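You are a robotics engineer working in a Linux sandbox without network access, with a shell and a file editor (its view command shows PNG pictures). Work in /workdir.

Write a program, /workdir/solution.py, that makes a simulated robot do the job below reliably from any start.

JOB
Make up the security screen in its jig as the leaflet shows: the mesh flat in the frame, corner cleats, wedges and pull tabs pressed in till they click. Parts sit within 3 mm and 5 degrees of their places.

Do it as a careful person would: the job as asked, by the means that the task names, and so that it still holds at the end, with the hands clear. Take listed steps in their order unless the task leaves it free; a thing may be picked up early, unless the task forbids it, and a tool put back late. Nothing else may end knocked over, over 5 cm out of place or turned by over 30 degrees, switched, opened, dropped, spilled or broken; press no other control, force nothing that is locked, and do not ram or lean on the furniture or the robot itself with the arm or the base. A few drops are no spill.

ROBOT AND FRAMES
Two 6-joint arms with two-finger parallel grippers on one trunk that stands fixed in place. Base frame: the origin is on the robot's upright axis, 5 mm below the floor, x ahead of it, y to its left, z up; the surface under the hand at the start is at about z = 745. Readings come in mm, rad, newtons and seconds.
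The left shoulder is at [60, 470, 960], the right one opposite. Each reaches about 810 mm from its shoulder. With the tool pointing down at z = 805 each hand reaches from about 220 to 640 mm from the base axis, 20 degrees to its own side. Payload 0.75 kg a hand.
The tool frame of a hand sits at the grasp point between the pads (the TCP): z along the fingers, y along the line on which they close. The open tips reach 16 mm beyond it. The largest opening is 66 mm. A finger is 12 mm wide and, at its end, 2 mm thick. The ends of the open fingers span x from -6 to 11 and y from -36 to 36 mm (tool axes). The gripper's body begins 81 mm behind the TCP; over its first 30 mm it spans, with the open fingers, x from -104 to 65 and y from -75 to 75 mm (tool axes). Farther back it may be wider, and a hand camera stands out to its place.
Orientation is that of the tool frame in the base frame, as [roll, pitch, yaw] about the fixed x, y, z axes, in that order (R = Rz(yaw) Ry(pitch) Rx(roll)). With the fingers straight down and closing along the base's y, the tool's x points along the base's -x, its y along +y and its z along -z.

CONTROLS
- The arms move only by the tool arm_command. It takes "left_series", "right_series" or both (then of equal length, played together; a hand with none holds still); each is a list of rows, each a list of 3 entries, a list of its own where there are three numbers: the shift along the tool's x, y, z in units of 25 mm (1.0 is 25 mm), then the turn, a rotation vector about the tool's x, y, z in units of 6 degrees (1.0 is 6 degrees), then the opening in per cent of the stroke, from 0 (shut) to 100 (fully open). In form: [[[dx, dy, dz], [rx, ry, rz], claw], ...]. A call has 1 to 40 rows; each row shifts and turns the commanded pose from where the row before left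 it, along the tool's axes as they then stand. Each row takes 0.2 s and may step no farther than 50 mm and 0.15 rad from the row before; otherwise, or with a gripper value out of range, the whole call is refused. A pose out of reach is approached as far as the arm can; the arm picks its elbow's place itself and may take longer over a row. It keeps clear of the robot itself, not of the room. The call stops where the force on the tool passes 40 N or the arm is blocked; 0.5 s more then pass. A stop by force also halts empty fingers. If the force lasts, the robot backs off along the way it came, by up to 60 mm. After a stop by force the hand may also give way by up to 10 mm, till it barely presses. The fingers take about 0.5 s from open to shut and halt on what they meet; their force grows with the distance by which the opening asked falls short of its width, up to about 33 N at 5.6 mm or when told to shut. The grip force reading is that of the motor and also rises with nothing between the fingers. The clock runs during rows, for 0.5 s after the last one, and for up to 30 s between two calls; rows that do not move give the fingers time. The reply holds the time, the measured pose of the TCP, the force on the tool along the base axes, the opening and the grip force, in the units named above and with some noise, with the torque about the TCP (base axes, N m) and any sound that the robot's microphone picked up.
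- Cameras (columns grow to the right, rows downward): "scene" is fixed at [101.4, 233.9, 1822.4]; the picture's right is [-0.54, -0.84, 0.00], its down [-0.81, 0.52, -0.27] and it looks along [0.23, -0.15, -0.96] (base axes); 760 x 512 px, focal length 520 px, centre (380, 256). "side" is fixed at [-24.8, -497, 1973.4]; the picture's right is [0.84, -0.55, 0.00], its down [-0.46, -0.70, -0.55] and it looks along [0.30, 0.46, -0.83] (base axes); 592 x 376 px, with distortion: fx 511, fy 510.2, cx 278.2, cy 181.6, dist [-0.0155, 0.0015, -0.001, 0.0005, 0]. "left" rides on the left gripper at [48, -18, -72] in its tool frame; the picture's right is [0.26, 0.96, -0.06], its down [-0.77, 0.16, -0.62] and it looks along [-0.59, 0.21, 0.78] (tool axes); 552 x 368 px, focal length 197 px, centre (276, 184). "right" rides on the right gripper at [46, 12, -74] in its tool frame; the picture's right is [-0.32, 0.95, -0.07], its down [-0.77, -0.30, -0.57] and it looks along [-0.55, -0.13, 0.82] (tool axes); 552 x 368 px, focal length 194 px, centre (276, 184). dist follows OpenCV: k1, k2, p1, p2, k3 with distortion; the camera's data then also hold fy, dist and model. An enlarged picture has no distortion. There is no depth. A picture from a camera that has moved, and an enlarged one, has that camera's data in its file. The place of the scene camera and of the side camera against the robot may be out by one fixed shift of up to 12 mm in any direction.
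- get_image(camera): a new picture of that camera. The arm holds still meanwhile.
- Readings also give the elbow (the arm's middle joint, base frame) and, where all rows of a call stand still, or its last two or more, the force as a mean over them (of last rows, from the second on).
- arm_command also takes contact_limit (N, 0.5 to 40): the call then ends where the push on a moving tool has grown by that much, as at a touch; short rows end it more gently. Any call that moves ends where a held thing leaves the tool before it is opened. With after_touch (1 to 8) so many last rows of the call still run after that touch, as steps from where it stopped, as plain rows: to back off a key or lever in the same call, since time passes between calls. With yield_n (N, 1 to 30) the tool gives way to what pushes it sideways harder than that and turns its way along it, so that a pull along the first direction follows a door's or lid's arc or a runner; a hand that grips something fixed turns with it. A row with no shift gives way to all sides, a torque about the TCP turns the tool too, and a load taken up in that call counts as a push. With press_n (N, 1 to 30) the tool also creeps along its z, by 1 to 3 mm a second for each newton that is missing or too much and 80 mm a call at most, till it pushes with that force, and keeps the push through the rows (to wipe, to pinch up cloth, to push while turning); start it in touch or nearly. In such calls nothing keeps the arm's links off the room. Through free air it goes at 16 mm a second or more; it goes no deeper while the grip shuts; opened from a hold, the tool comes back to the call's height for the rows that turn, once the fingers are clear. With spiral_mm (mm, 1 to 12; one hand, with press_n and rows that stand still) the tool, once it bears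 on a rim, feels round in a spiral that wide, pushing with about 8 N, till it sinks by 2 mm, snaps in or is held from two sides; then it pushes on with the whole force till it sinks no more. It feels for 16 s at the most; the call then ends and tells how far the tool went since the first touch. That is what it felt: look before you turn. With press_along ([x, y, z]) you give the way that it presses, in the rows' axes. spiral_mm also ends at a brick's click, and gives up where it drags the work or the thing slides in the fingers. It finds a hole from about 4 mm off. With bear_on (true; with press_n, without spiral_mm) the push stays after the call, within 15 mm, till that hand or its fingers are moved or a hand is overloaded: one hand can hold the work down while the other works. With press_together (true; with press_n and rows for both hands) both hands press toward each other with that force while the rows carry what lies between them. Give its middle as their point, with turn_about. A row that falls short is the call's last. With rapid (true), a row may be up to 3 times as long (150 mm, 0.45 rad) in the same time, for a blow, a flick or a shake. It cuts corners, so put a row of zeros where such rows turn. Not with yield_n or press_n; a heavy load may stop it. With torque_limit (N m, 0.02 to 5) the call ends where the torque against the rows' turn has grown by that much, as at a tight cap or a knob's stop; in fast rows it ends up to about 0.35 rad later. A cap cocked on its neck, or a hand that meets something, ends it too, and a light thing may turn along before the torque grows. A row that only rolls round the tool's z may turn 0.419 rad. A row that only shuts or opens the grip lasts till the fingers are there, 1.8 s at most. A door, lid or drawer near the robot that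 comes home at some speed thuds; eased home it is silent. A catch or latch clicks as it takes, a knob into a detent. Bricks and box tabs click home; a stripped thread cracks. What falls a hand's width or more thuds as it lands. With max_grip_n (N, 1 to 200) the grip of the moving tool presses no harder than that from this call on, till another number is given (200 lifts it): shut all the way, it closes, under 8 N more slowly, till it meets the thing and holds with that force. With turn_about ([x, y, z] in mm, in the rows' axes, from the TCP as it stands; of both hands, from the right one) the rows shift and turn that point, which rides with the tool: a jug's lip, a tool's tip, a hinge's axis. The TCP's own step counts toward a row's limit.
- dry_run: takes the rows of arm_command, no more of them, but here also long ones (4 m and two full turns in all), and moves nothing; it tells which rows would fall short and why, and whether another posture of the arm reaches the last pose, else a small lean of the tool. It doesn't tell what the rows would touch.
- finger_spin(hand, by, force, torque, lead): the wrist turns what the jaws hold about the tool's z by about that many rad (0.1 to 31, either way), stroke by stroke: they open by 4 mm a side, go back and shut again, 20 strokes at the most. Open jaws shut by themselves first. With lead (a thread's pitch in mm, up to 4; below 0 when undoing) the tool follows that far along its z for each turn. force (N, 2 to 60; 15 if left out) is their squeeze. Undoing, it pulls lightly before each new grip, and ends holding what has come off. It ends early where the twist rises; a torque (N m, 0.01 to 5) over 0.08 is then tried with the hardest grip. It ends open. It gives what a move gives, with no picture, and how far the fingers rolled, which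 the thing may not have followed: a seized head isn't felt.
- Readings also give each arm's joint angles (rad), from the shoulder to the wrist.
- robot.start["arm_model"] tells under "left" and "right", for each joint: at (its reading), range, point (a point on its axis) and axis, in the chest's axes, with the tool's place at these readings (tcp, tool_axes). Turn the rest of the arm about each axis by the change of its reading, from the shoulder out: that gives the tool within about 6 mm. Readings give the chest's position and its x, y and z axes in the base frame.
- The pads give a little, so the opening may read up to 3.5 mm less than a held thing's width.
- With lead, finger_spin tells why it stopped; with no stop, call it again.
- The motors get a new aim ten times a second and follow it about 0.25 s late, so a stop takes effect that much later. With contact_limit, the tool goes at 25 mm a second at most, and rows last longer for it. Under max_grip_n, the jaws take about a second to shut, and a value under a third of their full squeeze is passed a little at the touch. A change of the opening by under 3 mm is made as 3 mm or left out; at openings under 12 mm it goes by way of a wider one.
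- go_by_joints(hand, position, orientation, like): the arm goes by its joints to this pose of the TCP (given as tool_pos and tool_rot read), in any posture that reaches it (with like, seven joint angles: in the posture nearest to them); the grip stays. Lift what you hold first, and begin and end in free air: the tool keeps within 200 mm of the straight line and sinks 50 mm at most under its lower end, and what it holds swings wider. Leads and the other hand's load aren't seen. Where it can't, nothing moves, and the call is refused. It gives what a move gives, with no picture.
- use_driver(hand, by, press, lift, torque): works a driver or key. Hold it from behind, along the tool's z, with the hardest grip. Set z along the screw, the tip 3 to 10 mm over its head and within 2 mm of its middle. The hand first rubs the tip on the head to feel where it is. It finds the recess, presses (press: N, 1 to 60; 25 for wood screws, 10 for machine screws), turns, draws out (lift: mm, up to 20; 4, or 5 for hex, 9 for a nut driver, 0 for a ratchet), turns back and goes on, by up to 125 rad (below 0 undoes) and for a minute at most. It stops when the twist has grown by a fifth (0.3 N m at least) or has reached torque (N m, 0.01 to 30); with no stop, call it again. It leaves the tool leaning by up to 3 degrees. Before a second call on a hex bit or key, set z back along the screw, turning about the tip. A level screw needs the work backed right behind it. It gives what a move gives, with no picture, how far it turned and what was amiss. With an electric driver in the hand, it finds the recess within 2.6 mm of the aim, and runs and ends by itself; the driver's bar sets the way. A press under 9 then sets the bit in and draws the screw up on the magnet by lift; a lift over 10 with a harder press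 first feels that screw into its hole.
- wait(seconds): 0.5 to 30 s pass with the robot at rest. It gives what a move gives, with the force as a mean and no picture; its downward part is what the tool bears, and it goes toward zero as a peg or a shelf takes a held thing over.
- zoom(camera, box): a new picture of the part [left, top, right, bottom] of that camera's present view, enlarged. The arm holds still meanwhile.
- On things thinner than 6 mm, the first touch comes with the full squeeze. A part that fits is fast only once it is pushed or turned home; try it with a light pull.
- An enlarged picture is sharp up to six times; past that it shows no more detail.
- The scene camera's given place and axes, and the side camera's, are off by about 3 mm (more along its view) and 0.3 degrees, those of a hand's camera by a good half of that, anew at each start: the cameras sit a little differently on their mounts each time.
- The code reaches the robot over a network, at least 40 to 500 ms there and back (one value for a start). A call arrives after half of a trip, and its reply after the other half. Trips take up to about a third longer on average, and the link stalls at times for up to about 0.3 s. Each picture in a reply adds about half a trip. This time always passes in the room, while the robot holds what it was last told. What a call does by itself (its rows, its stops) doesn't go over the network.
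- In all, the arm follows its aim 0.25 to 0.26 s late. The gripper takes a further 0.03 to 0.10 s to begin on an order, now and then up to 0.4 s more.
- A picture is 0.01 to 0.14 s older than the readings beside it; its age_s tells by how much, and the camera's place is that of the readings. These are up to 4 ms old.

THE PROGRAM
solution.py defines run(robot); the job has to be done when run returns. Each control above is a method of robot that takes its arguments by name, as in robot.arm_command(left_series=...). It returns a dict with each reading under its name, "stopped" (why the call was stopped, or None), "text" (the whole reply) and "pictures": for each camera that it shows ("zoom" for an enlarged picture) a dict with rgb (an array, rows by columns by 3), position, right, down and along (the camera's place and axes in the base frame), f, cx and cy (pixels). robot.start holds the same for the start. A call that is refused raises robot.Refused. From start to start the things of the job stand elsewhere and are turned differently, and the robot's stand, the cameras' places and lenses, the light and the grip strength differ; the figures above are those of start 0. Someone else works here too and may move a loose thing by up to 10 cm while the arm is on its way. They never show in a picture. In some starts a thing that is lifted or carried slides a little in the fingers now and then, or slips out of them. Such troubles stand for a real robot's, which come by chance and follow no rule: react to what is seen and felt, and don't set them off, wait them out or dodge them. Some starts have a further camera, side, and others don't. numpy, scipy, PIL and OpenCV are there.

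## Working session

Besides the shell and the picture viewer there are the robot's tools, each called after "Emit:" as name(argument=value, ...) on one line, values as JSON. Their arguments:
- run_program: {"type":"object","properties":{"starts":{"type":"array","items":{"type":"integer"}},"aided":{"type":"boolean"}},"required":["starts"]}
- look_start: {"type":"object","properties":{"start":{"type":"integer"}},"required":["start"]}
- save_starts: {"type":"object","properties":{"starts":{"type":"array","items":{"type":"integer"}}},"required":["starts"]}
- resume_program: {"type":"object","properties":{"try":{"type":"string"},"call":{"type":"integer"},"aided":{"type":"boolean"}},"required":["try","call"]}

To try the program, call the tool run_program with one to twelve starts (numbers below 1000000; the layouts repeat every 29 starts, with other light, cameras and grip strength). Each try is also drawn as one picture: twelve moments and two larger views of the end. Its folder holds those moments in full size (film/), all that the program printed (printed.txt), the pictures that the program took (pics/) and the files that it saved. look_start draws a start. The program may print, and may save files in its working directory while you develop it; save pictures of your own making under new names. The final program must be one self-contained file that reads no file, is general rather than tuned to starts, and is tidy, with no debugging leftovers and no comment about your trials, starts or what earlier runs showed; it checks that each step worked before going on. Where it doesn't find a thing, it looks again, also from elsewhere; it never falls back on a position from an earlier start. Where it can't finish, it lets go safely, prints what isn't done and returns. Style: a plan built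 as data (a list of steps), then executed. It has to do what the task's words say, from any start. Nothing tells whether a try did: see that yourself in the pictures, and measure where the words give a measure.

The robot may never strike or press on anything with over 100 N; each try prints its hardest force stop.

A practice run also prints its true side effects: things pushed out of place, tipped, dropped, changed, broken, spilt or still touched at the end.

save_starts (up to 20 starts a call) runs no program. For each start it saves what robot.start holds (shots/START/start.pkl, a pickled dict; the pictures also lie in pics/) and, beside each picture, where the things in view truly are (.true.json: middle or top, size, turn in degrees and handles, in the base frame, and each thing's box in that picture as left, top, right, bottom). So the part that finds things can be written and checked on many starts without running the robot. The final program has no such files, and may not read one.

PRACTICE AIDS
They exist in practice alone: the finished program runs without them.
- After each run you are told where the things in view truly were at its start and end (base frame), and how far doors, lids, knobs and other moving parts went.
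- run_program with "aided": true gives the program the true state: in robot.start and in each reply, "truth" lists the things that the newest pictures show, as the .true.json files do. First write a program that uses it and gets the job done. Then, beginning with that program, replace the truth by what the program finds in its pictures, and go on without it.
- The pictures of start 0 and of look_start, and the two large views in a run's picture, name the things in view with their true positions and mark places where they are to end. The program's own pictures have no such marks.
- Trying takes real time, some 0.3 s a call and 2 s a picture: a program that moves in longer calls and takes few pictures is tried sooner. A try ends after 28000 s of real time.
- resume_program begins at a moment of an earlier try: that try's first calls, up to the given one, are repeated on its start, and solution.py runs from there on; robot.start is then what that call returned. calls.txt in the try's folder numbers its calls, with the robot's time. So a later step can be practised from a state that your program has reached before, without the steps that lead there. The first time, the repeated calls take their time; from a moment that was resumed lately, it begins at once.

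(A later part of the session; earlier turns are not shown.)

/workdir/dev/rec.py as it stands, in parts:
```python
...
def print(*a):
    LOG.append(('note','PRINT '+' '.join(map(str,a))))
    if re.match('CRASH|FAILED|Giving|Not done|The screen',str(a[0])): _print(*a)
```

View /tmp/a.png

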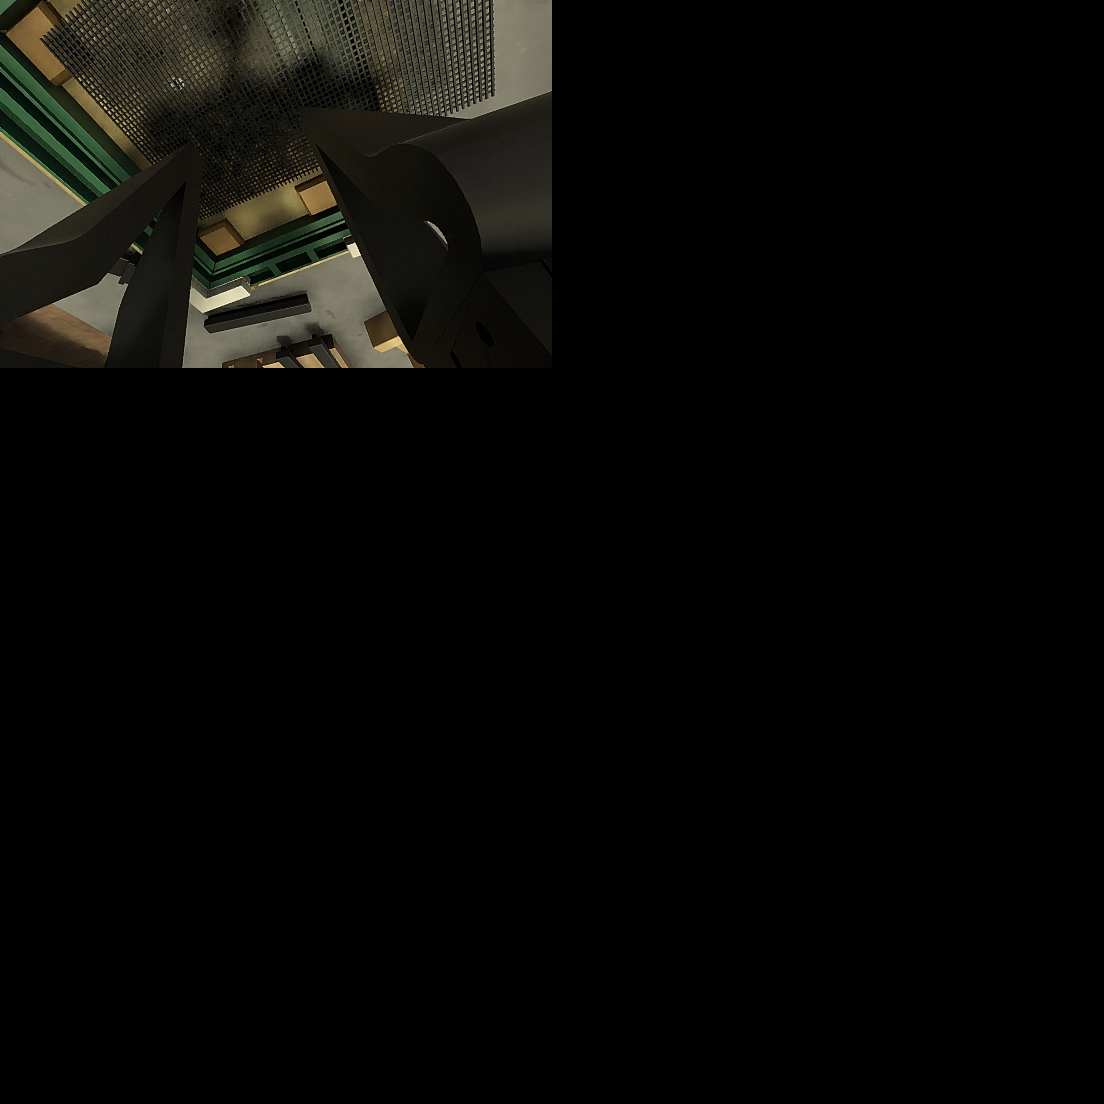

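```bash
cd /workdir && sed -n 440,482p runs/041_start358/calls.txt | tr '\n' ';'; python3 - <<'EOF'
from PIL import Image
import glob,os
fs=sorted(f for f in glob.glob('/workdir/runs/041_start358/pics/*.png') if 447<=int(os.path.basename(f).split('_')[0])<=481)
print([os.path.basename(f) for f in fs])
fs=['/workdir/runs/041_start358/pics/010_zoom.png']+fs
ims=[Image.open(f).resize((510,340)) for f in fs][:12]
s=Image.new('RGB',(3*510,((len(ims)+2)//3)*340))
for k,i in enumerate(ims): s.paste(i,((k%3)*510,(k//3)*340))
s.save('/tmp/a.png')
EOF
```

```text
440 828.9 s get_image;441 830.7 s arm_command;442 831.8 s arm_command;443 832.6 s arm_command;444 833.4 s arm_command;445 840.6 s arm_command;446 849.4 s arm_command;447 858.1 s arm_command;448 866.8 s arm_command;449 875.4 s arm_command;450 884.0 s arm_command;451 892.7 s arm_command;452 901.3 s arm_command;453 910.0 s arm_command;454 918.6 s arm_command;455 924.8 s arm_command;456 929.3 s arm_command;457 932.3 s arm_command;458 934.7 s arm_command;459 936.6 s arm_command;460 937.4 s arm_command;461 938.8 s arm_command;462 946.9 s arm_command;463 947.0 s zoom;464 949.6 s go_by_joints;465 956.7 s arm_command;466 956.8 s get_image;467 958.4 s arm_command;468 959.6 s arm_command;469 960.4 s arm_command;470 962.4 s arm_command;471 963.2 s arm_command;472 964.7 s arm_command;473 971.5 s arm_command;474 971.6 s zoom;475 974.4 s go_by_joints;476 981.2 s arm_command;477 981.4 s get_image;478 983.3 s arm_command;479 984.4 s arm_command;480 985.2 s arm_command;481 986.0 s arm_command;482 993.1 s arm_command;['449_zoom.png', '453_right.png', '481_zoom.png']
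```

View /tmp/a.png

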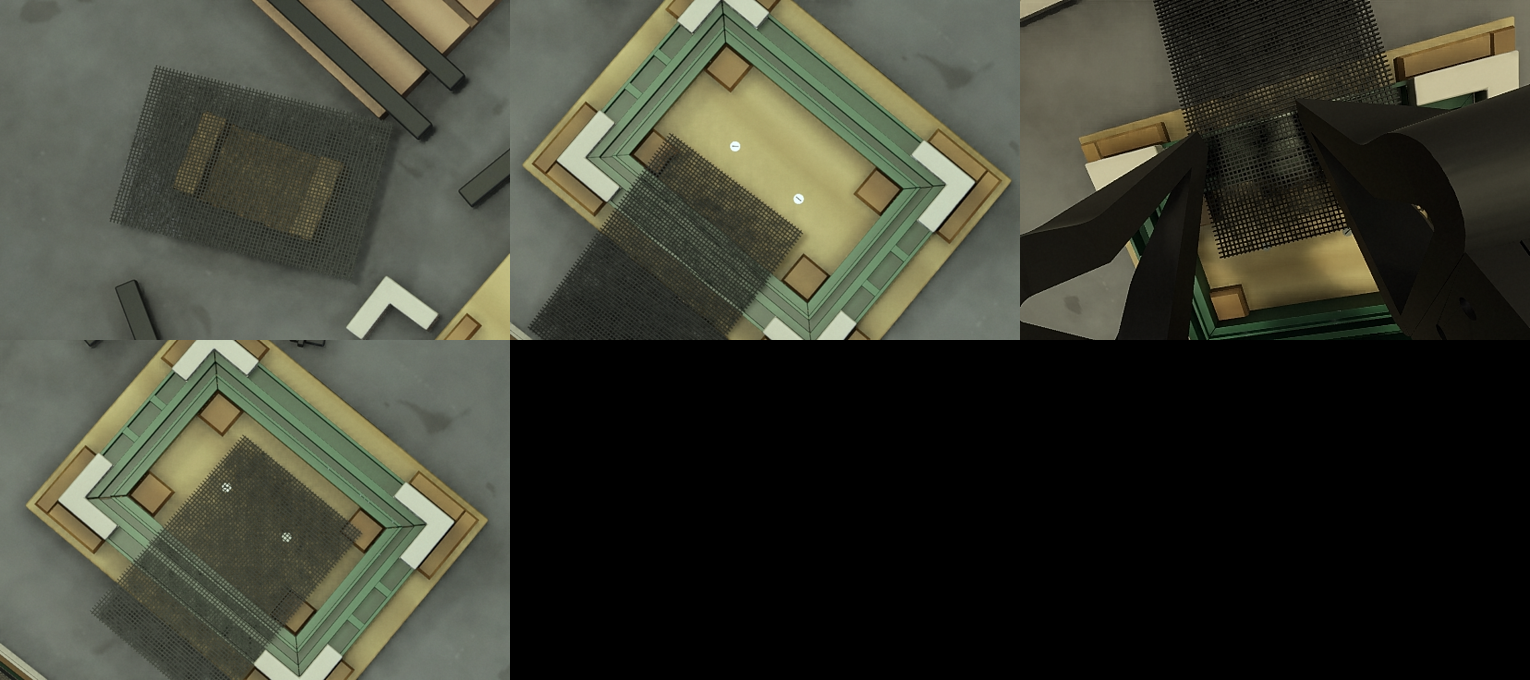

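```bash
cd /workdir && python3 - <<'EOF'
from PIL import Image
import glob,os
fs=sorted(f for f in glob.glob('/workdir/runs/041_start358/pics/*.png') if 418<=int(os.path.basename(f).split('_')[0])<=448)
print([os.path.basename(f) for f in fs])
ims=[Image.open(f).resize((510,340)) for f in fs][-6:]
s=Image.new('RGB',(3*510,((len(ims)+2)//3)*340))
for k,i in enumerate(ims): s.paste(i,((k%3)*510,(k//3)*340))
s.save('/tmp/a.png')
EOF
sed -n 408,440p runs/041_start358/calls.txt | tr '\n' ';'
```

```text
['421_scene.png', '424_right.png', '427_right.png', '435_right.png', '438_right.png', '445_right.png']
408 691.2 s zoom;409 694.2 s go_by_joints;410 702.9 s arm_command;411 704.3 s arm_command;412 704.4 s get_image;413 706.3 s arm_command;414 708.1 s arm_command;415 709.1 s arm_command;416 710.0 s arm_command;417 710.8 s arm_command;418 714.0 s arm_command;419 717.3 s arm_command;420 726.0 s arm_command;421 734.6 s arm_command;422 743.3 s arm_command;423 751.9 s arm_command;424 760.5 s arm_command;425 769.2 s arm_command;426 777.8 s arm_command;427 786.4 s arm_command;428 795.0 s arm_command;429 801.9 s arm_command;430 804.5 s arm_command;431 806.7 s arm_command;432 808.8 s arm_command;433 810.6 s arm_command;434 811.4 s arm_command;435 812.9 s arm_command;436 818.7 s arm_command;437 818.9 s zoom;438 821.9 s go_by_joints;439 828.8 s arm_command;440 828.9 s get_image;
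```

View /tmp/a.png

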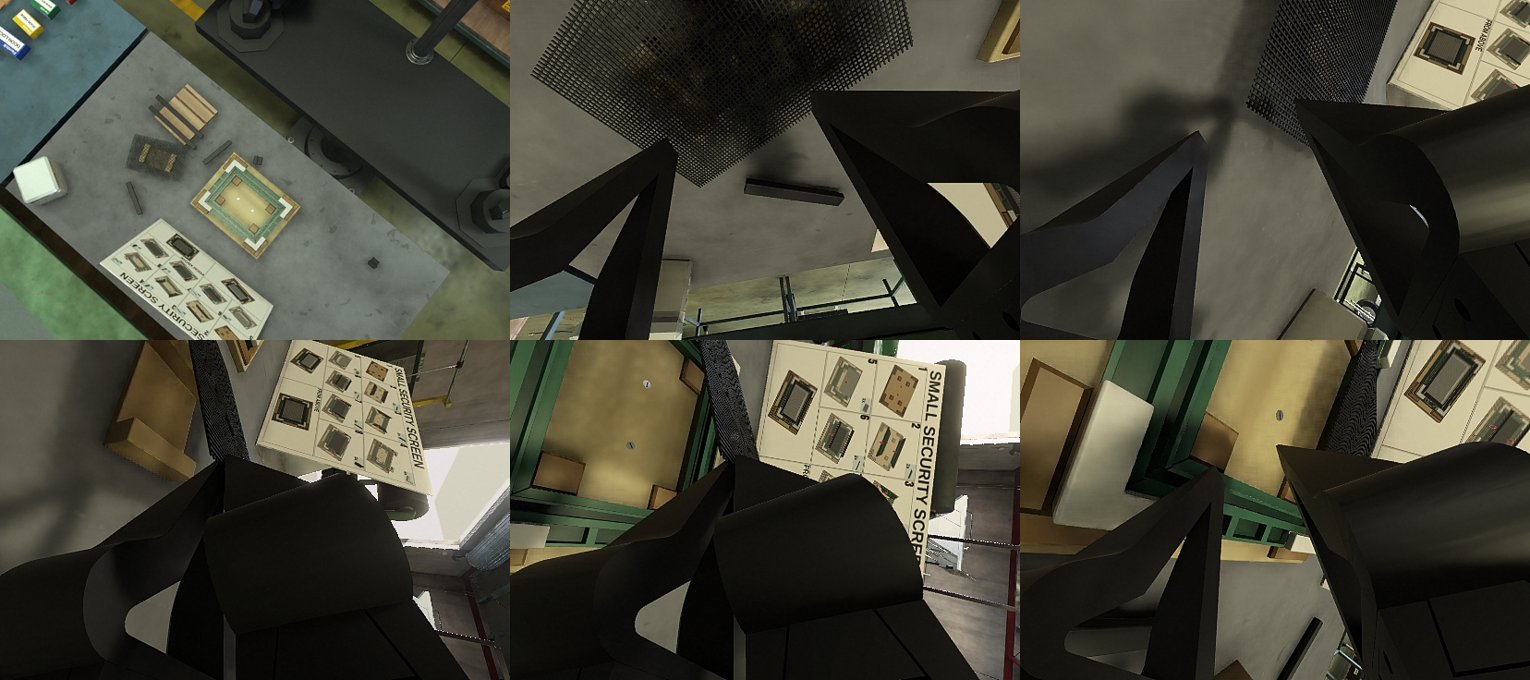

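Emit:
run_program(starts=[372,373,374,375,376,377,384,387,394,395,396,397])

```text
start 372: the program ran to its end; ended at 1450 s after 873 calls; force stops 2, the hardest at 45 N; side effects: none; picture: runs/042_start372/film.png
truly, at the start (base frame, mm): long frame bar middle [680.0, 325.0, 748.0], turned -102.0 degrees; short frame bar middle [549.0, 326.0, 748.0], turned -87.0 degrees; long frame bar middle [461.0, 330.0, 748.0], turned -82.0 degrees; short frame bar middle [406.0, 281.0, 748.0], turned -85.0 degrees; steel mesh sheet middle [573.0, -274.0, 767.0], turned -78.0 degrees; corner cleat middle [341.0, 343.0, 749.0], turned -73.0 degrees; long mesh wedge middle [422.0, -312.0, 757.0], turned -70.0 degrees; corner cleat middle [275.0, 290.0, 749.0], turned -5.0 degrees; short mesh wedge middle [594.0, -126.0, 749.0], turned -176.0 degrees; pull tab middle [281.0, -19.0, 748.0], turned 32.0 degrees; corner cleat middle [278.0, 171.0, 749.0], turned -19.0 degrees; long mesh wedge middle [386.0, -332.0, 757.0], turned -70.0 degrees; corner cleat middle [584.0, 181.0, 749.0], turned -52.0 degrees; short mesh wedge middle [308.0, -355.0, 757.0], turned 110.0 degrees; pull tab middle [366.0, -142.0, 748.0], turned -121.0 degrees; wedge board middle [365.0, -334.0, 749.0], turned -70.0 degrees
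truly, at the end (base frame, mm): long frame bar middle [408.0, 11.0, 760.0], turned -88.0 degrees; short frame bar middle [473.0, 112.0, 760.0], turned -178.0 degrees; long frame bar middle [546.0, 16.0, 760.0], turned 92.0 degrees; short frame bar middle [480.0, -85.0, 760.0], turned 2.0 degrees; steel mesh sheet middle [476.0, 13.0, 765.0], turned -88.0 degrees; corner cleat middle [544.0, -77.0, 767.0], turned 2.0 degrees; long mesh wedge middle [540.0, 16.0, 767.0], turned -88.0 degrees; corner cleat middle [410.0, 103.0, 767.0], turned -178.0 degrees; short mesh wedge middle [473.0, 106.0, 767.0], turned 2.0 degrees; pull tab middle [481.0, -94.0, 773.0], turned -178.0 degrees; corner cleat middle [537.0, 109.0, 767.0], turned 92.0 degrees; long mesh wedge middle [414.0, 11.0, 767.0], turned 92.0 degrees; corner cleat middle [417.0, -82.0, 767.0], turned -88.0 degrees; short mesh wedge middle [480.0, -79.0, 767.0], turned -178.0 degrees; pull tab middle [473.0, 121.0, 773.0], turned -178.0 degrees; pull handle box middle [348.0, -938.0, 754.0], turned -90.0 degrees
far long bar: the long bar slipped out of the fingers
near long bar: the left arm does not reach that far
The screen is made up.

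start 373: the program ran to its end; ended at 1850 s after 1176 calls; force stops 3, the hardest at 44 N; side effects: none; picture: runs/042_start373/film.png
truly, at the start (base frame, mm): long frame bar middle [673.0, 284.0, 750.0], turned -169.0 degrees; short frame bar middle [441.0, 271.0, 750.0], turned -84.0 degrees; long frame bar middle [370.0, 293.0, 750.0], turned 96.0 degrees; short frame bar middle [520.0, 365.0, 750.0], turned 78.0 degrees; steel mesh sheet middle [623.0, -309.0, 772.0], turned 93.0 degrees; corner cleat middle [282.0, 466.0, 751.0], turned -108.0 degrees; long mesh wedge middle [569.0, -165.0, 751.0], turned -168.0 degrees; corner cleat middle [288.0, 292.0, 751.0], turned -104.0 degrees; short mesh wedge middle [364.0, -317.0, 759.0], turned 87.0 degrees; pull tab middle [294.0, -87.0, 750.0], turned 161.0 degrees; corner cleat middle [322.0, 80.0, 751.0], turned -49.0 degrees; long mesh wedge middle [405.0, -319.0, 759.0], turned -93.0 degrees; corner cleat middle [284.0, 212.0, 751.0], turned 155.0 degrees; short mesh wedge middle [275.0, -390.0, 751.0], turned -91.0 degrees; pull tab middle [347.0, -20.0, 750.0], turned -119.0 degrees; wedge board middle [385.0, -318.0, 751.0], turned -93.0 degrees
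truly, at the end (base frame, mm): long frame bar middle [554.0, 19.0, 762.0], turned 92.0 degrees; short frame bar middle [488.0, -83.0, 762.0], turned 2.0 degrees; long frame bar middle [414.0, 14.0, 762.0], turned -88.0 degrees; short frame bar middle [480.0, 115.0, 762.0], turned -178.0 degrees; steel mesh sheet middle [483.0, 16.0, 767.0], turned 92.0 degrees; corner cleat middle [416.0, 107.0, 769.0], turned -178.0 degrees; long mesh wedge middle [420.0, 14.0, 769.0], turned -88.0 degrees; corner cleat middle [545.0, 112.0, 769.0], turned 92.0 degrees; short mesh wedge middle [488.0, -77.0, 769.0], turned 2.0 degrees; pull tab middle [489.0, -92.0, 775.0], turned 2.0 degrees; corner cleat middle [552.0, -75.0, 769.0], turned 2.0 degrees; long mesh wedge middle [548.0, 18.0, 769.0], turned -88.0 degrees; corner cleat middle [423.0, -80.0, 769.0], turned -88.0 degrees; short mesh wedge middle [481.0, 109.0, 769.0], turned -178.0 degrees; pull tab middle [480.0, 124.0, 775.0], turned -178.0 degrees; pull handle box middle [352.0, -935.0, 758.0], turned -90.0 degrees
near long wedge: the long wedge does not go in
right pull tab: the tab is not where it was
The screen is made up.

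start 374: the program ran to its end; ended at 1445 s after 877 calls; force stops 1, the hardest at 40 N; side effects: none; picture: runs/042_start374/film.png
truly, at the start (base frame, mm): long frame bar middle [669.0, 181.0, 744.0], turned 94.0 degrees; short frame bar middle [489.0, 404.0, 744.0], turned 91.0 degrees; long frame bar middle [566.0, 282.0, 744.0], turned -86.0 degrees; short frame bar middle [421.0, 376.0, 744.0], turned -101.0 degrees; steel mesh sheet middle [568.0, -285.0, 762.0], turned 75.0 degrees; corner cleat middle [328.0, 496.0, 744.0], turned -21.0 degrees; long mesh wedge middle [427.0, -328.0, 754.0], turned -88.0 degrees; corner cleat middle [314.0, 239.0, 744.0], turned 165.0 degrees; short mesh wedge middle [338.0, -332.0, 754.0], turned 93.0 degrees; pull tab middle [305.0, -204.0, 743.0], turned 7.0 degrees; corner cleat middle [312.0, -86.0, 744.0], turned -146.0 degrees; long mesh wedge middle [382.0, -330.0, 754.0], turned -88.0 degrees; corner cleat middle [321.0, 5.0, 744.0], turned -57.0 degrees; short mesh wedge middle [304.0, -152.0, 744.0], turned -29.0 degrees; pull tab middle [423.0, 165.0, 743.0], turned 110.0 degrees; wedge board middle [360.0, -331.0, 745.0], turned -88.0 degrees
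truly, at the end (base frame, mm): long frame bar middle [417.0, -11.0, 756.0], turned -94.0 degrees; short frame bar middle [500.0, 92.0, 756.0], turned 176.0 degrees; long frame bar middle [569.0, -21.0, 756.0], turned 86.0 degrees; short frame bar middle [486.0, -124.0, 756.0], turned -3.0 degrees; steel mesh sheet middle [493.0, -16.0, 762.0], turned 87.0 degrees; corner cleat middle [430.0, 90.0, 764.0], turned 177.0 degrees; long mesh wedge middle [563.0, -20.0, 764.0], turned -94.0 degrees; corner cleat middle [570.0, 82.0, 764.0], turned 86.0 degrees; short mesh wedge middle [500.0, 86.0, 764.0], turned -4.0 degrees; pull tab middle [486.0, -134.0, 771.0], turned -3.0 degrees; corner cleat middle [417.0, -113.0, 764.0], turned -94.0 degrees; long mesh wedge middle [424.0, -11.0, 764.0], turned 86.0 degrees; corner cleat middle [557.0, -122.0, 764.0], turned -3.0 degrees; short mesh wedge middle [487.0, -117.0, 764.0], turned 177.0 degrees; pull tab middle [501.0, 102.0, 771.0], turned -4.0 degrees; pull handle box middle [269.0, -949.0, 751.0], turned -95.0 degrees
The screen is made up.

start 375: the program ran to its end; ended at 1471 s after 907 calls; force stops 0; side effects: none; picture: runs/042_start375/film.png
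truly, at the start (base frame, mm): long frame bar middle [568.0, 243.0, 753.0], turned -92.0 degrees; short frame bar middle [643.0, 244.0, 753.0], turned 81.0 degrees; long frame bar middle [360.0, 237.0, 753.0], turned -91.0 degrees; short frame bar middle [511.0, 280.0, 753.0], turned -86.0 degrees; steel mesh sheet middle [664.0, -350.0, 772.0], turned 90.0 degrees; corner cleat middle [235.0, 240.0, 754.0], turned 12.0 degrees; long mesh wedge middle [481.0, -393.0, 763.0], turned -93.0 degrees; corner cleat middle [334.0, 26.0, 754.0], turned -175.0 degrees; short mesh wedge middle [468.0, -227.0, 754.0], turned 17.0 degrees; pull tab middle [650.0, -211.0, 753.0], turned -31.0 degrees; corner cleat middle [418.0, 286.0, 754.0], turned 4.0 degrees; long mesh wedge middle [439.0, -391.0, 763.0], turned -93.0 degrees; corner cleat middle [336.0, -256.0, 754.0], turned 170.0 degrees; short mesh wedge middle [354.0, -387.0, 763.0], turned 87.0 degrees; pull tab middle [318.0, -99.0, 753.0], turned -39.0 degrees; wedge board middle [417.0, -390.0, 754.0], turned -93.0 degrees
truly, at the end (base frame, mm): long frame bar middle [434.0, -38.0, 765.0], turned -86.0 degrees; short frame bar middle [514.0, -135.0, 765.0], turned 5.0 degrees; long frame bar middle [578.0, -27.0, 765.0], turned 95.0 degrees; short frame bar middle [498.0, 70.0, 765.0], turned -175.0 degrees; steel mesh sheet middle [506.0, -33.0, 771.0], turned 94.0 degrees; corner cleat middle [432.0, 59.0, 773.0], turned -176.0 degrees; long mesh wedge middle [572.0, -28.0, 773.0], turned -85.0 degrees; corner cleat middle [447.0, -134.0, 773.0], turned -86.0 degrees; short mesh wedge middle [514.0, -129.0, 773.0], turned 5.0 degrees; pull tab middle [515.0, -145.0, 779.0], turned -176.0 degrees; corner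 cleat middle [565.0, 69.0, 773.0], turned 94.0 degrees; long mesh wedge middle [440.0, -38.0, 773.0], turned 94.0 degrees; corner cleat middle [580.0, -124.0, 773.0], turned 5.0 degrees; short mesh wedge middle [499.0, 63.0, 773.0], turned 5.0 degrees; pull tab middle [498.0, 79.0, 779.0], turned -175.0 degrees
The screen is made up.

start 376: the program ran to its end; ended at 1607 s after 1023 calls; force stops 1, the hardest at 41 N; side effects: none; picture: runs/042_start376/film.png
truly, at the start (base frame, mm): long frame bar middle [660.0, 279.0, 741.0], turned -118.0 degrees; short frame bar middle [436.0, 236.0, 741.0], turned -98.0 degrees; long frame bar middle [379.0, 228.0, 741.0], turned -98.0 degrees; short frame bar middle [532.0, 272.0, 741.0], turned -119.0 degrees; steel mesh sheet middle [526.0, -382.0, 762.0], turned -132.0 degrees; corner cleat middle [305.0, 380.0, 742.0], turned 174.0 degrees; long mesh wedge middle [397.0, -343.0, 751.0], turned -98.0 degrees; corner cleat middle [314.0, 294.0, 742.0], turned -94.0 degrees; short mesh wedge middle [314.0, -331.0, 751.0], turned 82.0 degrees; pull tab middle [265.0, -114.0, 741.0], turned -31.0 degrees; corner cleat middle [326.0, -128.0, 742.0], turned 4.0 degrees; long mesh wedge middle [356.0, -337.0, 751.0], turned -98.0 degrees; corner cleat middle [306.0, 8.0, 742.0], turned -67.0 degrees; short mesh wedge middle [272.0, -326.0, 751.0], turned 82.0 degrees; pull tab middle [297.0, 155.0, 741.0], turned -73.0 degrees; wedge board middle [335.0, -334.0, 742.0], turned -98.0 degrees
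truly, at the end (base frame, mm): long frame bar middle [399.0, -42.0, 753.0], turned -95.0 degrees; short frame bar middle [462.0, -150.0, 753.0], turned -5.0 degrees; long frame bar middle [542.0, -55.0, 753.0], turned 85.0 degrees; short frame bar middle [479.0, 53.0, 753.0], turned 175.0 degrees; steel mesh sheet middle [470.0, -48.0, 759.0], turned -95.0 degrees; corner cleat middle [397.0, -138.0, 760.0], turned -95.0 degrees; long mesh wedge middle [405.0, -43.0, 761.0], turned 85.0 degrees; corner cleat middle [413.0, 53.0, 760.0], turned 175.0 degrees; short mesh wedge middle [462.0, -144.0, 761.0], turned 175.0 degrees; pull tab middle [461.0, -159.0, 767.0], turned -5.0 degrees; corner cleat middle [528.0, -149.0, 760.0], turned -5.0 degrees; long mesh wedge middle [536.0, -54.0, 761.0], turned -95.0 degrees; corner cleat middle [544.0, 41.0, 760.0], turned 86.0 degrees; short mesh wedge middle [479.0, 47.0, 761.0], turned 175.0 degrees; pull tab middle [480.0, 62.0, 767.0], turned 176.0 degrees; door roller box middle [307.0, -983.0, 756.0], turned -93.0 degrees
left short bar: the short bar slipped out of the fingers
left short bar: the short bar slipped out of the fingers
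near left cleat: the cleat is not where it was
far long wedge: the long wedge slipped out of the fingers
far long wedge: the long wedge has fallen over
The screen is made up.

start 377: the program ran to its end; ended at 1680 s after 960 calls; force stops 2, the hardest at 41 N; side effects: none; picture: runs/042_start377/film.png
truly, at the start (base frame, mm): long frame bar middle [675.0, 393.0, 752.0], turned 54.0 degrees; short frame bar middle [364.0, 419.0, 752.0], turned -74.0 degrees; long frame bar middle [510.0, 473.0, 752.0], turned -66.0 degrees; short frame bar middle [299.0, 354.0, 752.0], turned -75.0 degrees; steel mesh sheet middle [523.0, -199.0, 772.0], turned -80.0 degrees; corner cleat middle [291.0, 573.0, 753.0], turned 123.0 degrees; long mesh wedge middle [398.0, -228.0, 761.0], turned -85.0 degrees; corner cleat middle [224.0, 391.0, 753.0], turned 1.0 degrees; short mesh wedge middle [314.0, -235.0, 761.0], turned 95.0 degrees; pull tab middle [292.0, -8.0, 752.0], turned -11.0 degrees; corner cleat middle [287.0, 169.0, 753.0], turned 87.0 degrees; long mesh wedge middle [356.0, -231.0, 761.0], turned -85.0 degrees; corner cleat middle [252.0, 77.0, 753.0], turned 25.0 degrees; short mesh wedge middle [473.0, -66.0, 752.0], turned 3.0 degrees; pull tab middle [294.0, -72.0, 752.0], turned -77.0 degrees; wedge board middle [335.0, -233.0, 753.0], turned -85.0 degrees
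truly, at the end (base frame, mm): long frame bar middle [383.0, 97.0, 764.0], turned -85.0 degrees; short frame bar middle [445.0, 204.0, 764.0], turned -175.0 degrees; long frame bar middle [527.0, 110.0, 764.0], turned 95.0 degrees; short frame bar middle [465.0, 2.0, 764.0], turned 5.0 degrees; steel mesh sheet middle [456.0, 103.0, 769.0], turned -85.0 degrees; corner cleat middle [530.0, 14.0, 771.0], turned 5.0 degrees; long mesh wedge middle [389.0, 97.0, 771.0], turned -85.0 degrees; corner cleat middle [380.0, 193.0, 771.0], turned -174.0 degrees; short mesh wedge middle [446.0, 198.0, 771.0], turned -175.0 degrees; pull tab middle [445.0, 214.0, 778.0], turned 5.0 degrees; corner cleat middle [513.0, 205.0, 771.0], turned 95.0 degrees; long mesh wedge middle [521.0, 109.0, 771.0], turned -85.0 degrees; corner cleat middle [398.0, 1.0, 771.0], turned -85.0 degrees; short mesh wedge middle [464.0, 8.0, 771.0], turned 5.0 degrees; pull tab middle [466.0, -7.0, 778.0], turned 5.0 degrees; pull handle box middle [375.0, -853.0, 758.0], turned -87.0 degrees
left short bar: the short bar slipped out of the fingers
The screen is made up.

start 384: the program ran to its end; ended at 1534 s after 955 calls; force stops 1, the hardest at 41 N; side effects: none; picture: runs/042_start384/film.png
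truly, at the start (base frame, mm): long frame bar middle [736.0, 373.0, 748.0], turned -104.0 degrees; short frame bar middle [539.0, 334.0, 748.0], turned -85.0 degrees; long frame bar middle [609.0, 249.0, 748.0], turned -91.0 degrees; short frame bar middle [469.0, 275.0, 748.0], turned -94.0 degrees; steel mesh sheet middle [599.0, -322.0, 769.0], turned -89.0 degrees; corner cleat middle [457.0, 420.0, 749.0], turned 173.0 degrees; long mesh wedge middle [497.0, -350.0, 758.0], turned -93.0 degrees; corner cleat middle [377.0, 320.0, 749.0], turned 94.0 degrees; short mesh wedge middle [353.0, -191.0, 748.0], turned 64.0 degrees; pull tab middle [502.0, 171.0, 747.0], turned -153.0 degrees; corner cleat middle [377.0, 198.0, 749.0], turned -108.0 degrees; long mesh wedge middle [452.0, -348.0, 758.0], turned -93.0 degrees; corner cleat middle [386.0, 77.0, 749.0], turned 167.0 degrees; short mesh wedge middle [311.0, -357.0, 748.0], turned 86.0 degrees; pull tab middle [360.0, -74.0, 747.0], turned 84.0 degrees
truly, at the end (base frame, mm): long frame bar middle [477.0, -33.0, 761.0], turned -93.0 degrees; short frame bar middle [559.0, 73.0, 761.0], turned 177.0 degrees; long frame bar middle [632.0, -40.0, 761.0], turned 87.0 degrees; short frame bar middle [550.0, -146.0, 761.0], turned -3.0 degrees; steel mesh sheet middle [554.0, -36.0, 767.0], turned -93.0 degrees; corner cleat middle [630.0, 64.0, 769.0], turned 87.0 degrees; long mesh wedge middle [625.0, -40.0, 769.0], turned -93.0 degrees; corner cleat middle [488.0, 70.0, 769.0], turned 177.0 degrees; short mesh wedge middle [550.0, -139.0, 769.0], turned -3.0 degrees; pull tab middle [560.0, 83.0, 776.0], turned -2.0 degrees; corner cleat middle [478.0, -136.0, 769.0], turned -93.0 degrees; long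 mesh wedge middle [484.0, -33.0, 769.0], turned 87.0 degrees; corner cleat middle [621.0, -143.0, 769.0], turned -3.0 degrees; short mesh wedge middle [559.0, 66.0, 769.0], turned -3.0 degrees; pull tab middle [549.0, -156.0, 776.0], turned 177.0 degrees
The screen is made up.

start 387: the program ran to its end; ended at 6063 s after 3961 calls; force stops 31, the hardest at 48 N; side effects: none; picture: runs/042_start387/film.png
truly, at the start (base frame, mm): long frame bar middle [403.0, 147.0, 751.0], turned -94.0 degrees; short frame bar middle [528.0, 226.0, 751.0], turned 76.0 degrees; long frame bar middle [474.0, 289.0, 751.0], turned -97.0 degrees; short frame bar middle [609.0, 137.0, 751.0], turned -98.0 degrees; steel mesh sheet middle [579.0, -419.0, 772.0], turned 116.0 degrees; corner cleat middle [352.0, -36.0, 752.0], turned -60.0 degrees; long mesh wedge middle [473.0, -448.0, 760.0], turned -93.0 degrees; corner cleat middle [321.0, 174.0, 752.0], turned 162.0 degrees; short mesh wedge middle [723.0, -388.0, 751.0], turned 63.0 degrees; pull tab middle [376.0, -169.0, 750.0], turned -151.0 degrees; corner cleat middle [329.0, 66.0, 752.0], turned -81.0 degrees; long mesh wedge middle [431.0, -454.0, 760.0], turned -93.0 degrees; corner cleat middle [595.0, -275.0, 752.0], turned -86.0 degrees; short mesh wedge middle [441.0, -286.0, 751.0], turned -10.0 degrees; pull tab middle [393.0, 315.0, 750.0], turned -90.0 degrees; wedge board middle [411.0, -445.0, 752.0], turned -93.0 degrees
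truly, at the end (base frame, mm): long frame bar middle [583.0, -106.0, 763.0], turned 90.0 degrees; short frame bar middle [511.0, -6.0, 763.0], turned -180.0 degrees; long frame bar middle [422.0, -74.0, 768.0], turned -68.0 degrees; short frame bar middle [513.0, -207.0, 763.0], turned 0.0 degrees; steel mesh sheet middle [579.0, -419.0, 772.0], turned 116.0 degrees; corner cleat middle [343.0, 5.0, 752.0], turned 0.0 degrees; long mesh wedge middle [473.0, -448.0, 760.0], turned -93.0 degrees; corner cleat middle [577.0, -11.0, 770.0], turned 90.0 degrees; short mesh wedge middle [723.0, -388.0, 751.0], turned 63.0 degrees; pull tab middle [376.0, -169.0, 750.0], turned -151.0 degrees; corner cleat middle [447.0, -202.0, 769.0], turned -90.0 degrees; long mesh wedge middle [431.0, -454.0, 760.0], turned -93.0 degrees; corner cleat middle [578.0, -201.0, 770.0], turned 0.0 degrees; short mesh wedge middle [441.0, -286.0, 751.0], turned -10.0 degrees; pull tab middle [393.0, 315.0, 750.0], turned -90.0 degrees; wedge board middle [411.0, -445.0, 752.0], turned -93.0 degrees
near right cleat: the cleat does not go in
near right cleat: the cleat does not go in
near right cleat: the cleat does not go in
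near right cleat: the cleat does not go in
near right cleat: the cleat does not go in
near right cleat: the right arm did not get where it was sent
near right cleat: the cleat does not go in
near right cleat: the cleat does not go in
near right cleat: the cleat does not go in
near right cleat: the cleat does not go in
near right cleat: the cleat does not go in
Giving up: it has not worked after many attempts.
Not done: near right cleat, near left cleat, mesh, far long wedge, near long wedge, right short wedge, left short wedge, left pull tab, right pull tab

start 394: the program ran to its end; ended at 1858 s after 972 calls; force stops 1, the hardest at 43 N; side effects: none; picture: runs/042_start394/film.png
truly, at the start (base frame, mm): long frame bar middle [461.0, 310.0, 746.0], turned -134.0 degrees; short frame bar middle [508.0, 524.0, 746.0], turned -27.0 degrees; long frame bar middle [563.0, 288.0, 746.0], turned -98.0 degrees; short frame bar middle [711.0, 293.0, 746.0], turned -94.0 degrees; steel mesh sheet middle [600.0, -362.0, 765.0], turned 113.0 degrees; corner cleat middle [343.0, 378.0, 747.0], turned 168.0 degrees; long mesh wedge middle [462.0, -354.0, 756.0], turned -92.0 degrees; corner cleat middle [344.0, 296.0, 747.0], turned -83.0 degrees; short mesh wedge middle [436.0, -189.0, 747.0], turned -15.0 degrees; pull tab middle [371.0, -63.0, 746.0], turned 81.0 degrees; corner cleat middle [397.0, 182.0, 747.0], turned -152.0 degrees; long mesh wedge middle [417.0, -352.0, 756.0], turned -92.0 degrees; corner cleat middle [334.0, 54.0, 747.0], turned -96.0 degrees; short mesh wedge middle [329.0, -347.0, 756.0], turned 88.0 degrees; pull tab middle [340.0, -186.0, 746.0], turned 175.0 degrees; wedge board middle [396.0, -349.0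, 747.0], turned -92.0 degrees
truly, at the end (base frame, mm): long frame bar middle [597.0, -7.0, 759.0], turned 88.0 degrees; short frame bar middle [525.0, 104.0, 759.0], turned 178.0 degrees; long frame bar middle [445.0, -2.0, 759.0], turned -92.0 degrees; short frame bar middle [517.0, -113.0, 759.0], turned -2.0 degrees; steel mesh sheet middle [521.0, -4.0, 765.0], turned 88.0 degrees; corner cleat middle [447.0, -104.0, 767.0], turned -92.0 degrees; long mesh wedge middle [591.0, -7.0, 767.0], turned -92.0 degrees; corner cleat middle [594.0, 95.0, 767.0], turned 88.0 degrees; short mesh wedge middle [518.0, -106.0, 767.0], turned -2.0 degrees; pull tab middle [525.0, 114.0, 774.0], turned 179.0 degrees; corner cleat middle [454.0, 100.0, 767.0], turned 178.0 degrees; long mesh wedge middle [451.0, -2.0, 767.0], turned 88.0 degrees; corner cleat middle [588.0, -109.0, 767.0], turned -2.0 degrees; short mesh wedge middle [525.0, 97.0, 767.0], turned -2.0 degrees; pull tab middle [517.0, -123.0, 774.0], turned -2.0 degrees; pull handle box middle [322.0, -944.0, 753.0], turned -94.0 degrees
right short bar: the left arm does not reach that far
The screen is made up.

start 395: the program ran to its end; ended at 1425 s after 911 calls; force stops 1, the hardest at 41 N; side effects: none; picture: runs/042_start395/film.png
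truly, at the start (base frame, mm): long frame bar middle [684.0, 375.0, 752.0], turned 56.0 degrees; short frame bar middle [498.0, 233.0, 752.0], turned -82.0 degrees; long frame bar middle [550.0, 297.0, 752.0], turned -75.0 degrees; short frame bar middle [405.0, 278.0, 752.0], turned -71.0 degrees; steel mesh sheet middle [614.0, -315.0, 771.0], turned -106.0 degrees; corner cleat middle [408.0, 431.0, 752.0], turned 132.0 degrees; long mesh wedge middle [482.0, -303.0, 761.0], turned -80.0 degrees; corner cleat middle [359.0, 198.0, 752.0], turned -87.0 degrees; short mesh wedge middle [402.0, -316.0, 761.0], turned 100.0 degrees; pull tab middle [387.0, 36.0, 751.0], turned -144.0 degrees; corner cleat middle [359.0, 109.0, 752.0], turned -147.0 degrees; long mesh wedge middle [442.0, -309.0, 761.0], turned -80.0 degrees; corner cleat middle [397.0, -47.0, 752.0], turned -137.0 degrees; short mesh wedge middle [414.0, -162.0, 752.0], turned -17.0 degrees; pull tab middle [335.0, -2.0, 751.0], turned -102.0 degrees; wedge board middle [422.0, -313.0, 753.0], turned -80.0 degrees
truly, at the end (base frame, mm): long frame bar middle [472.0, -7.0, 763.0], turned -89.0 degrees; short frame bar middle [544.0, -104.0, 763.0], turned 2.0 degrees; long frame bar middle [611.0, -3.0, 763.0], turned 92.0 degrees; short frame bar middle [539.0, 94.0, 763.0], turned -179.0 degrees; steel mesh sheet middle [541.0, -5.0, 769.0], turned -88.0 degrees; corner cleat middle [475.0, 86.0, 770.0], turned -179.0 degrees; long mesh wedge middle [478.0, -7.0, 770.0], turned 91.0 degrees; corner cleat middle [603.0, 90.0, 770.0], turned 91.0 degrees; short mesh wedge middle [539.0, 88.0, 770.0], turned -179.0 degrees; pull tab middle [544.0, -113.0, 776.0], turned 1.0 degrees; corner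 cleat middle [608.0, -97.0, 770.0], turned 2.0 degrees; long mesh wedge middle [605.0, -3.0, 770.0], turned -88.0 degrees; corner cleat middle [480.0, -100.0, 770.0], turned -89.0 degrees; short mesh wedge middle [544.0, -98.0, 770.0], turned 2.0 degrees; pull tab middle [539.0, 103.0, 776.0], turned -178.0 degrees
The screen is made up.

start 396: the program ran to its end; ended at 1673 s after 1042 calls; force stops 3, the hardest at 46 N; side effects: none; picture: runs/042_start396/film.png
truly, at the start (base frame, mm): long frame bar middle [513.0, 424.0, 753.0], turned 167.0 degrees; short frame bar middle [731.0, 264.0, 753.0], turned -86.0 degrees; long frame bar middle [594.0, 259.0, 753.0], turned -96.0 degrees; short frame bar middle [512.0, 213.0, 753.0], turned -101.0 degrees; steel mesh sheet middle [634.0, -365.0, 774.0], turned -92.0 degrees; corner cleat middle [390.0, 177.0, 753.0], turned -81.0 degrees; long mesh wedge middle [660.0, -224.0, 753.0], turned 179.0 degrees; corner cleat middle [386.0, -37.0, 753.0], turned -56.0 degrees; short mesh wedge middle [424.0, -302.0, 762.0], turned 82.0 degrees; pull tab middle [382.0, 116.0, 752.0], turned -38.0 degrees; corner cleat middle [403.0, -167.0, 753.0], turned -21.0 degrees; long mesh wedge middle [464.0, -307.0, 762.0], turned -98.0 degrees; corner cleat middle [414.0, 24.0, 753.0], turned 73.0 degrees; short mesh wedge middle [375.0, -453.0, 753.0], turned -77.0 degrees; pull tab middle [432.0, 284.0, 752.0], turned 94.0 degrees; wedge board middle [444.0, -304.0, 753.0], turned -98.0 degrees
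truly, at the end (base frame, mm): long frame bar middle [647.0, -44.0, 764.0], turned 91.0 degrees; short frame bar middle [580.0, -142.0, 764.0], turned 1.0 degrees; long frame bar middle [510.0, -46.0, 764.0], turned -89.0 degrees; short frame bar middle [577.0, 51.0, 764.0], turned -179.0 degrees; steel mesh sheet middle [578.0, -45.0, 769.0], turned -89.0 degrees; corner cleat middle [514.0, 45.0, 771.0], turned -179.0 degrees; long mesh wedge middle [641.0, -44.0, 771.0], turned -89.0 degrees; corner cleat middle [517.0, -137.0, 771.0], turned -89.0 degrees; short mesh wedge middle [580.0, -136.0, 771.0], turned 1.0 degrees; pull tab middle [580.0, -151.0, 777.0], turned 1.0 degrees; corner cleat middle [642.0, -136.0, 771.0], turned 0.0 degrees; long mesh wedge middle [516.0, -46.0, 771.0], turned -89.0 degrees; corner cleat middle [640.0, 47.0, 771.0], turned 91.0 degrees; short mesh wedge middle [577.0, 45.0, 771.0], turned -179.0 degrees; pull tab middle [577.0, 60.0, 777.0], turned -179.0 degrees
right short bar: the left arm does not reach that far
left short wedge: the short wedge is not where it was
The screen is made up.

start 397: the program ran to its end; ended at 1494 s after 947 calls; force stops 0; side effects: none; picture: runs/042_start397/film.png
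truly, at the start (base frame, mm): long frame bar middle [549.0, 100.0, 755.0], turned -60.0 degrees; short frame bar middle [364.0, 201.0, 755.0], turned -80.0 degrees; long frame bar middle [430.0, 162.0, 755.0], turned -86.0 degrees; short frame bar middle [310.0, 105.0, 755.0], turned -73.0 degrees; steel mesh sheet middle [519.0, -489.0, 774.0], turned 127.0 degrees; corner cleat middle [312.0, -322.0, 756.0], turned -119.0 degrees; long mesh wedge middle [627.0, -344.0, 756.0], turned -100.0 degrees; corner cleat middle [228.0, 147.0, 756.0], turned 18.0 degrees; short mesh wedge middle [306.0, -468.0, 765.0], turned 86.0 degrees; pull tab middle [240.0, 345.0, 755.0], turned 65.0 degrees; corner cleat middle [261.0, -69.0, 756.0], turned -62.0 degrees; long mesh wedge middle [349.0, -471.0, 765.0], turned -94.0 degrees; corner cleat middle [281.0, -168.0, 756.0], turned -179.0 degrees; short mesh wedge middle [263.0, -465.0, 765.0], turned 86.0 degrees; pull tab middle [288.0, -232.0, 755.0], turned 32.0 degrees; wedge board middle [327.0, -469.0, 756.0], turned -94.0 degrees
truly, at the end (base frame, mm): long frame bar middle [367.0, -165.0, 767.0], turned -85.0 degrees; short frame bar middle [448.0, -263.0, 767.0], turned 4.0 degrees; long frame bar middle [513.0, -153.0, 767.0], turned 95.0 degrees; short frame bar middle [432.0, -56.0, 767.0], turned -176.0 degrees; steel mesh sheet middle [439.0, -159.0, 773.0], turned 94.0 degrees; corner cleat middle [381.0, -262.0, 775.0], turned -86.0 degrees; long mesh wedge middle [507.0, -154.0, 775.0], turned -85.0 degrees; corner cleat middle [365.0, -67.0, 775.0], turned -175.0 degrees; short mesh wedge middle [448.0, -257.0, 775.0], turned -176.0 degrees; pull tab middle [449.0, -272.0, 781.0], turned 4.0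 degrees; corner cleat middle [499.0, -56.0, 775.0], turned 94.0 degrees; long mesh wedge middle [373.0, -164.0, 775.0], turned 95.0 degrees; corner cleat middle [515.0, -252.0, 775.0], turned 4.0 degrees; short mesh wedge middle [432.0, -62.0, 775.0], turned -176.0 degrees; pull tab middle [431.0, -46.0, 781.0], turned -176.0 degrees; wedge board middle [329.0, -469.0, 756.0], turned -94.0 degrees
far long bar: the left arm did not get where it was sent
The screen is made up.
```

```bash
cd /workdir; ls runs/042_start387/pics | grep scene.png | sort -n | tr '\n' ' '; python3 - <<'EOF'
from PIL import Image, ImageDraw
import glob,os,json,numpy as np
fs=sorted(glob.glob('/workdir/runs/042_start387/pics/*_scene.png'),key=lambda f:int(os.path.basename(f).split('_')[0]))
c=json.load(open(fs[1][:-3]+'json')); print(c)
p=np.array([500,-106,763.])-c['position']; R=np.array([c['right'],c['down'],c['along']]); q=R@p; u,v=c['cx']+c['f']*q[0]/q[2],c['cy']+c['f']*q[1]/q[2]
s=Image.new('RGB',(4*380,3*380))
for k,f in enumerate(fs[2:14]):
    i=Image.open(f).crop((int(u-110),int(v-110),int(u+110),int(v+110))).resize((380,380),Image.LANCZOS); ImageDraw.Draw(i).text((4,4),os.path.basename(f)); s.paste(i,((k%4)*380,(k//4)*380))
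s.save('/tmp/a.png')
EOF
```

```text
000_scene.png 007_scene.png 009_scene.png 145_scene.png 735_scene.png 1373_scene.png 1455_scene.png 1509_scene.png 1555_scene.png 1684_scene.png 1775_scene.png 1889_scene.png 1993_scene.png 2111_scene.png 2234_scene.png 2319_scene.png 2566_scene.png 2713_scene.png 2807_scene.png 2896_scene.png {'position': [200.9, 140.8, 1837.9], 'right': [-0.781, -0.6245, 0.0], 'down': [-0.5944, 0.7434, -0.3067], 'along': [0.1915, -0.2395, -0.9518], 'f': 541.3, 'cx': 380.0, 'cy': 256.0, 'age_s': 0.029}
```

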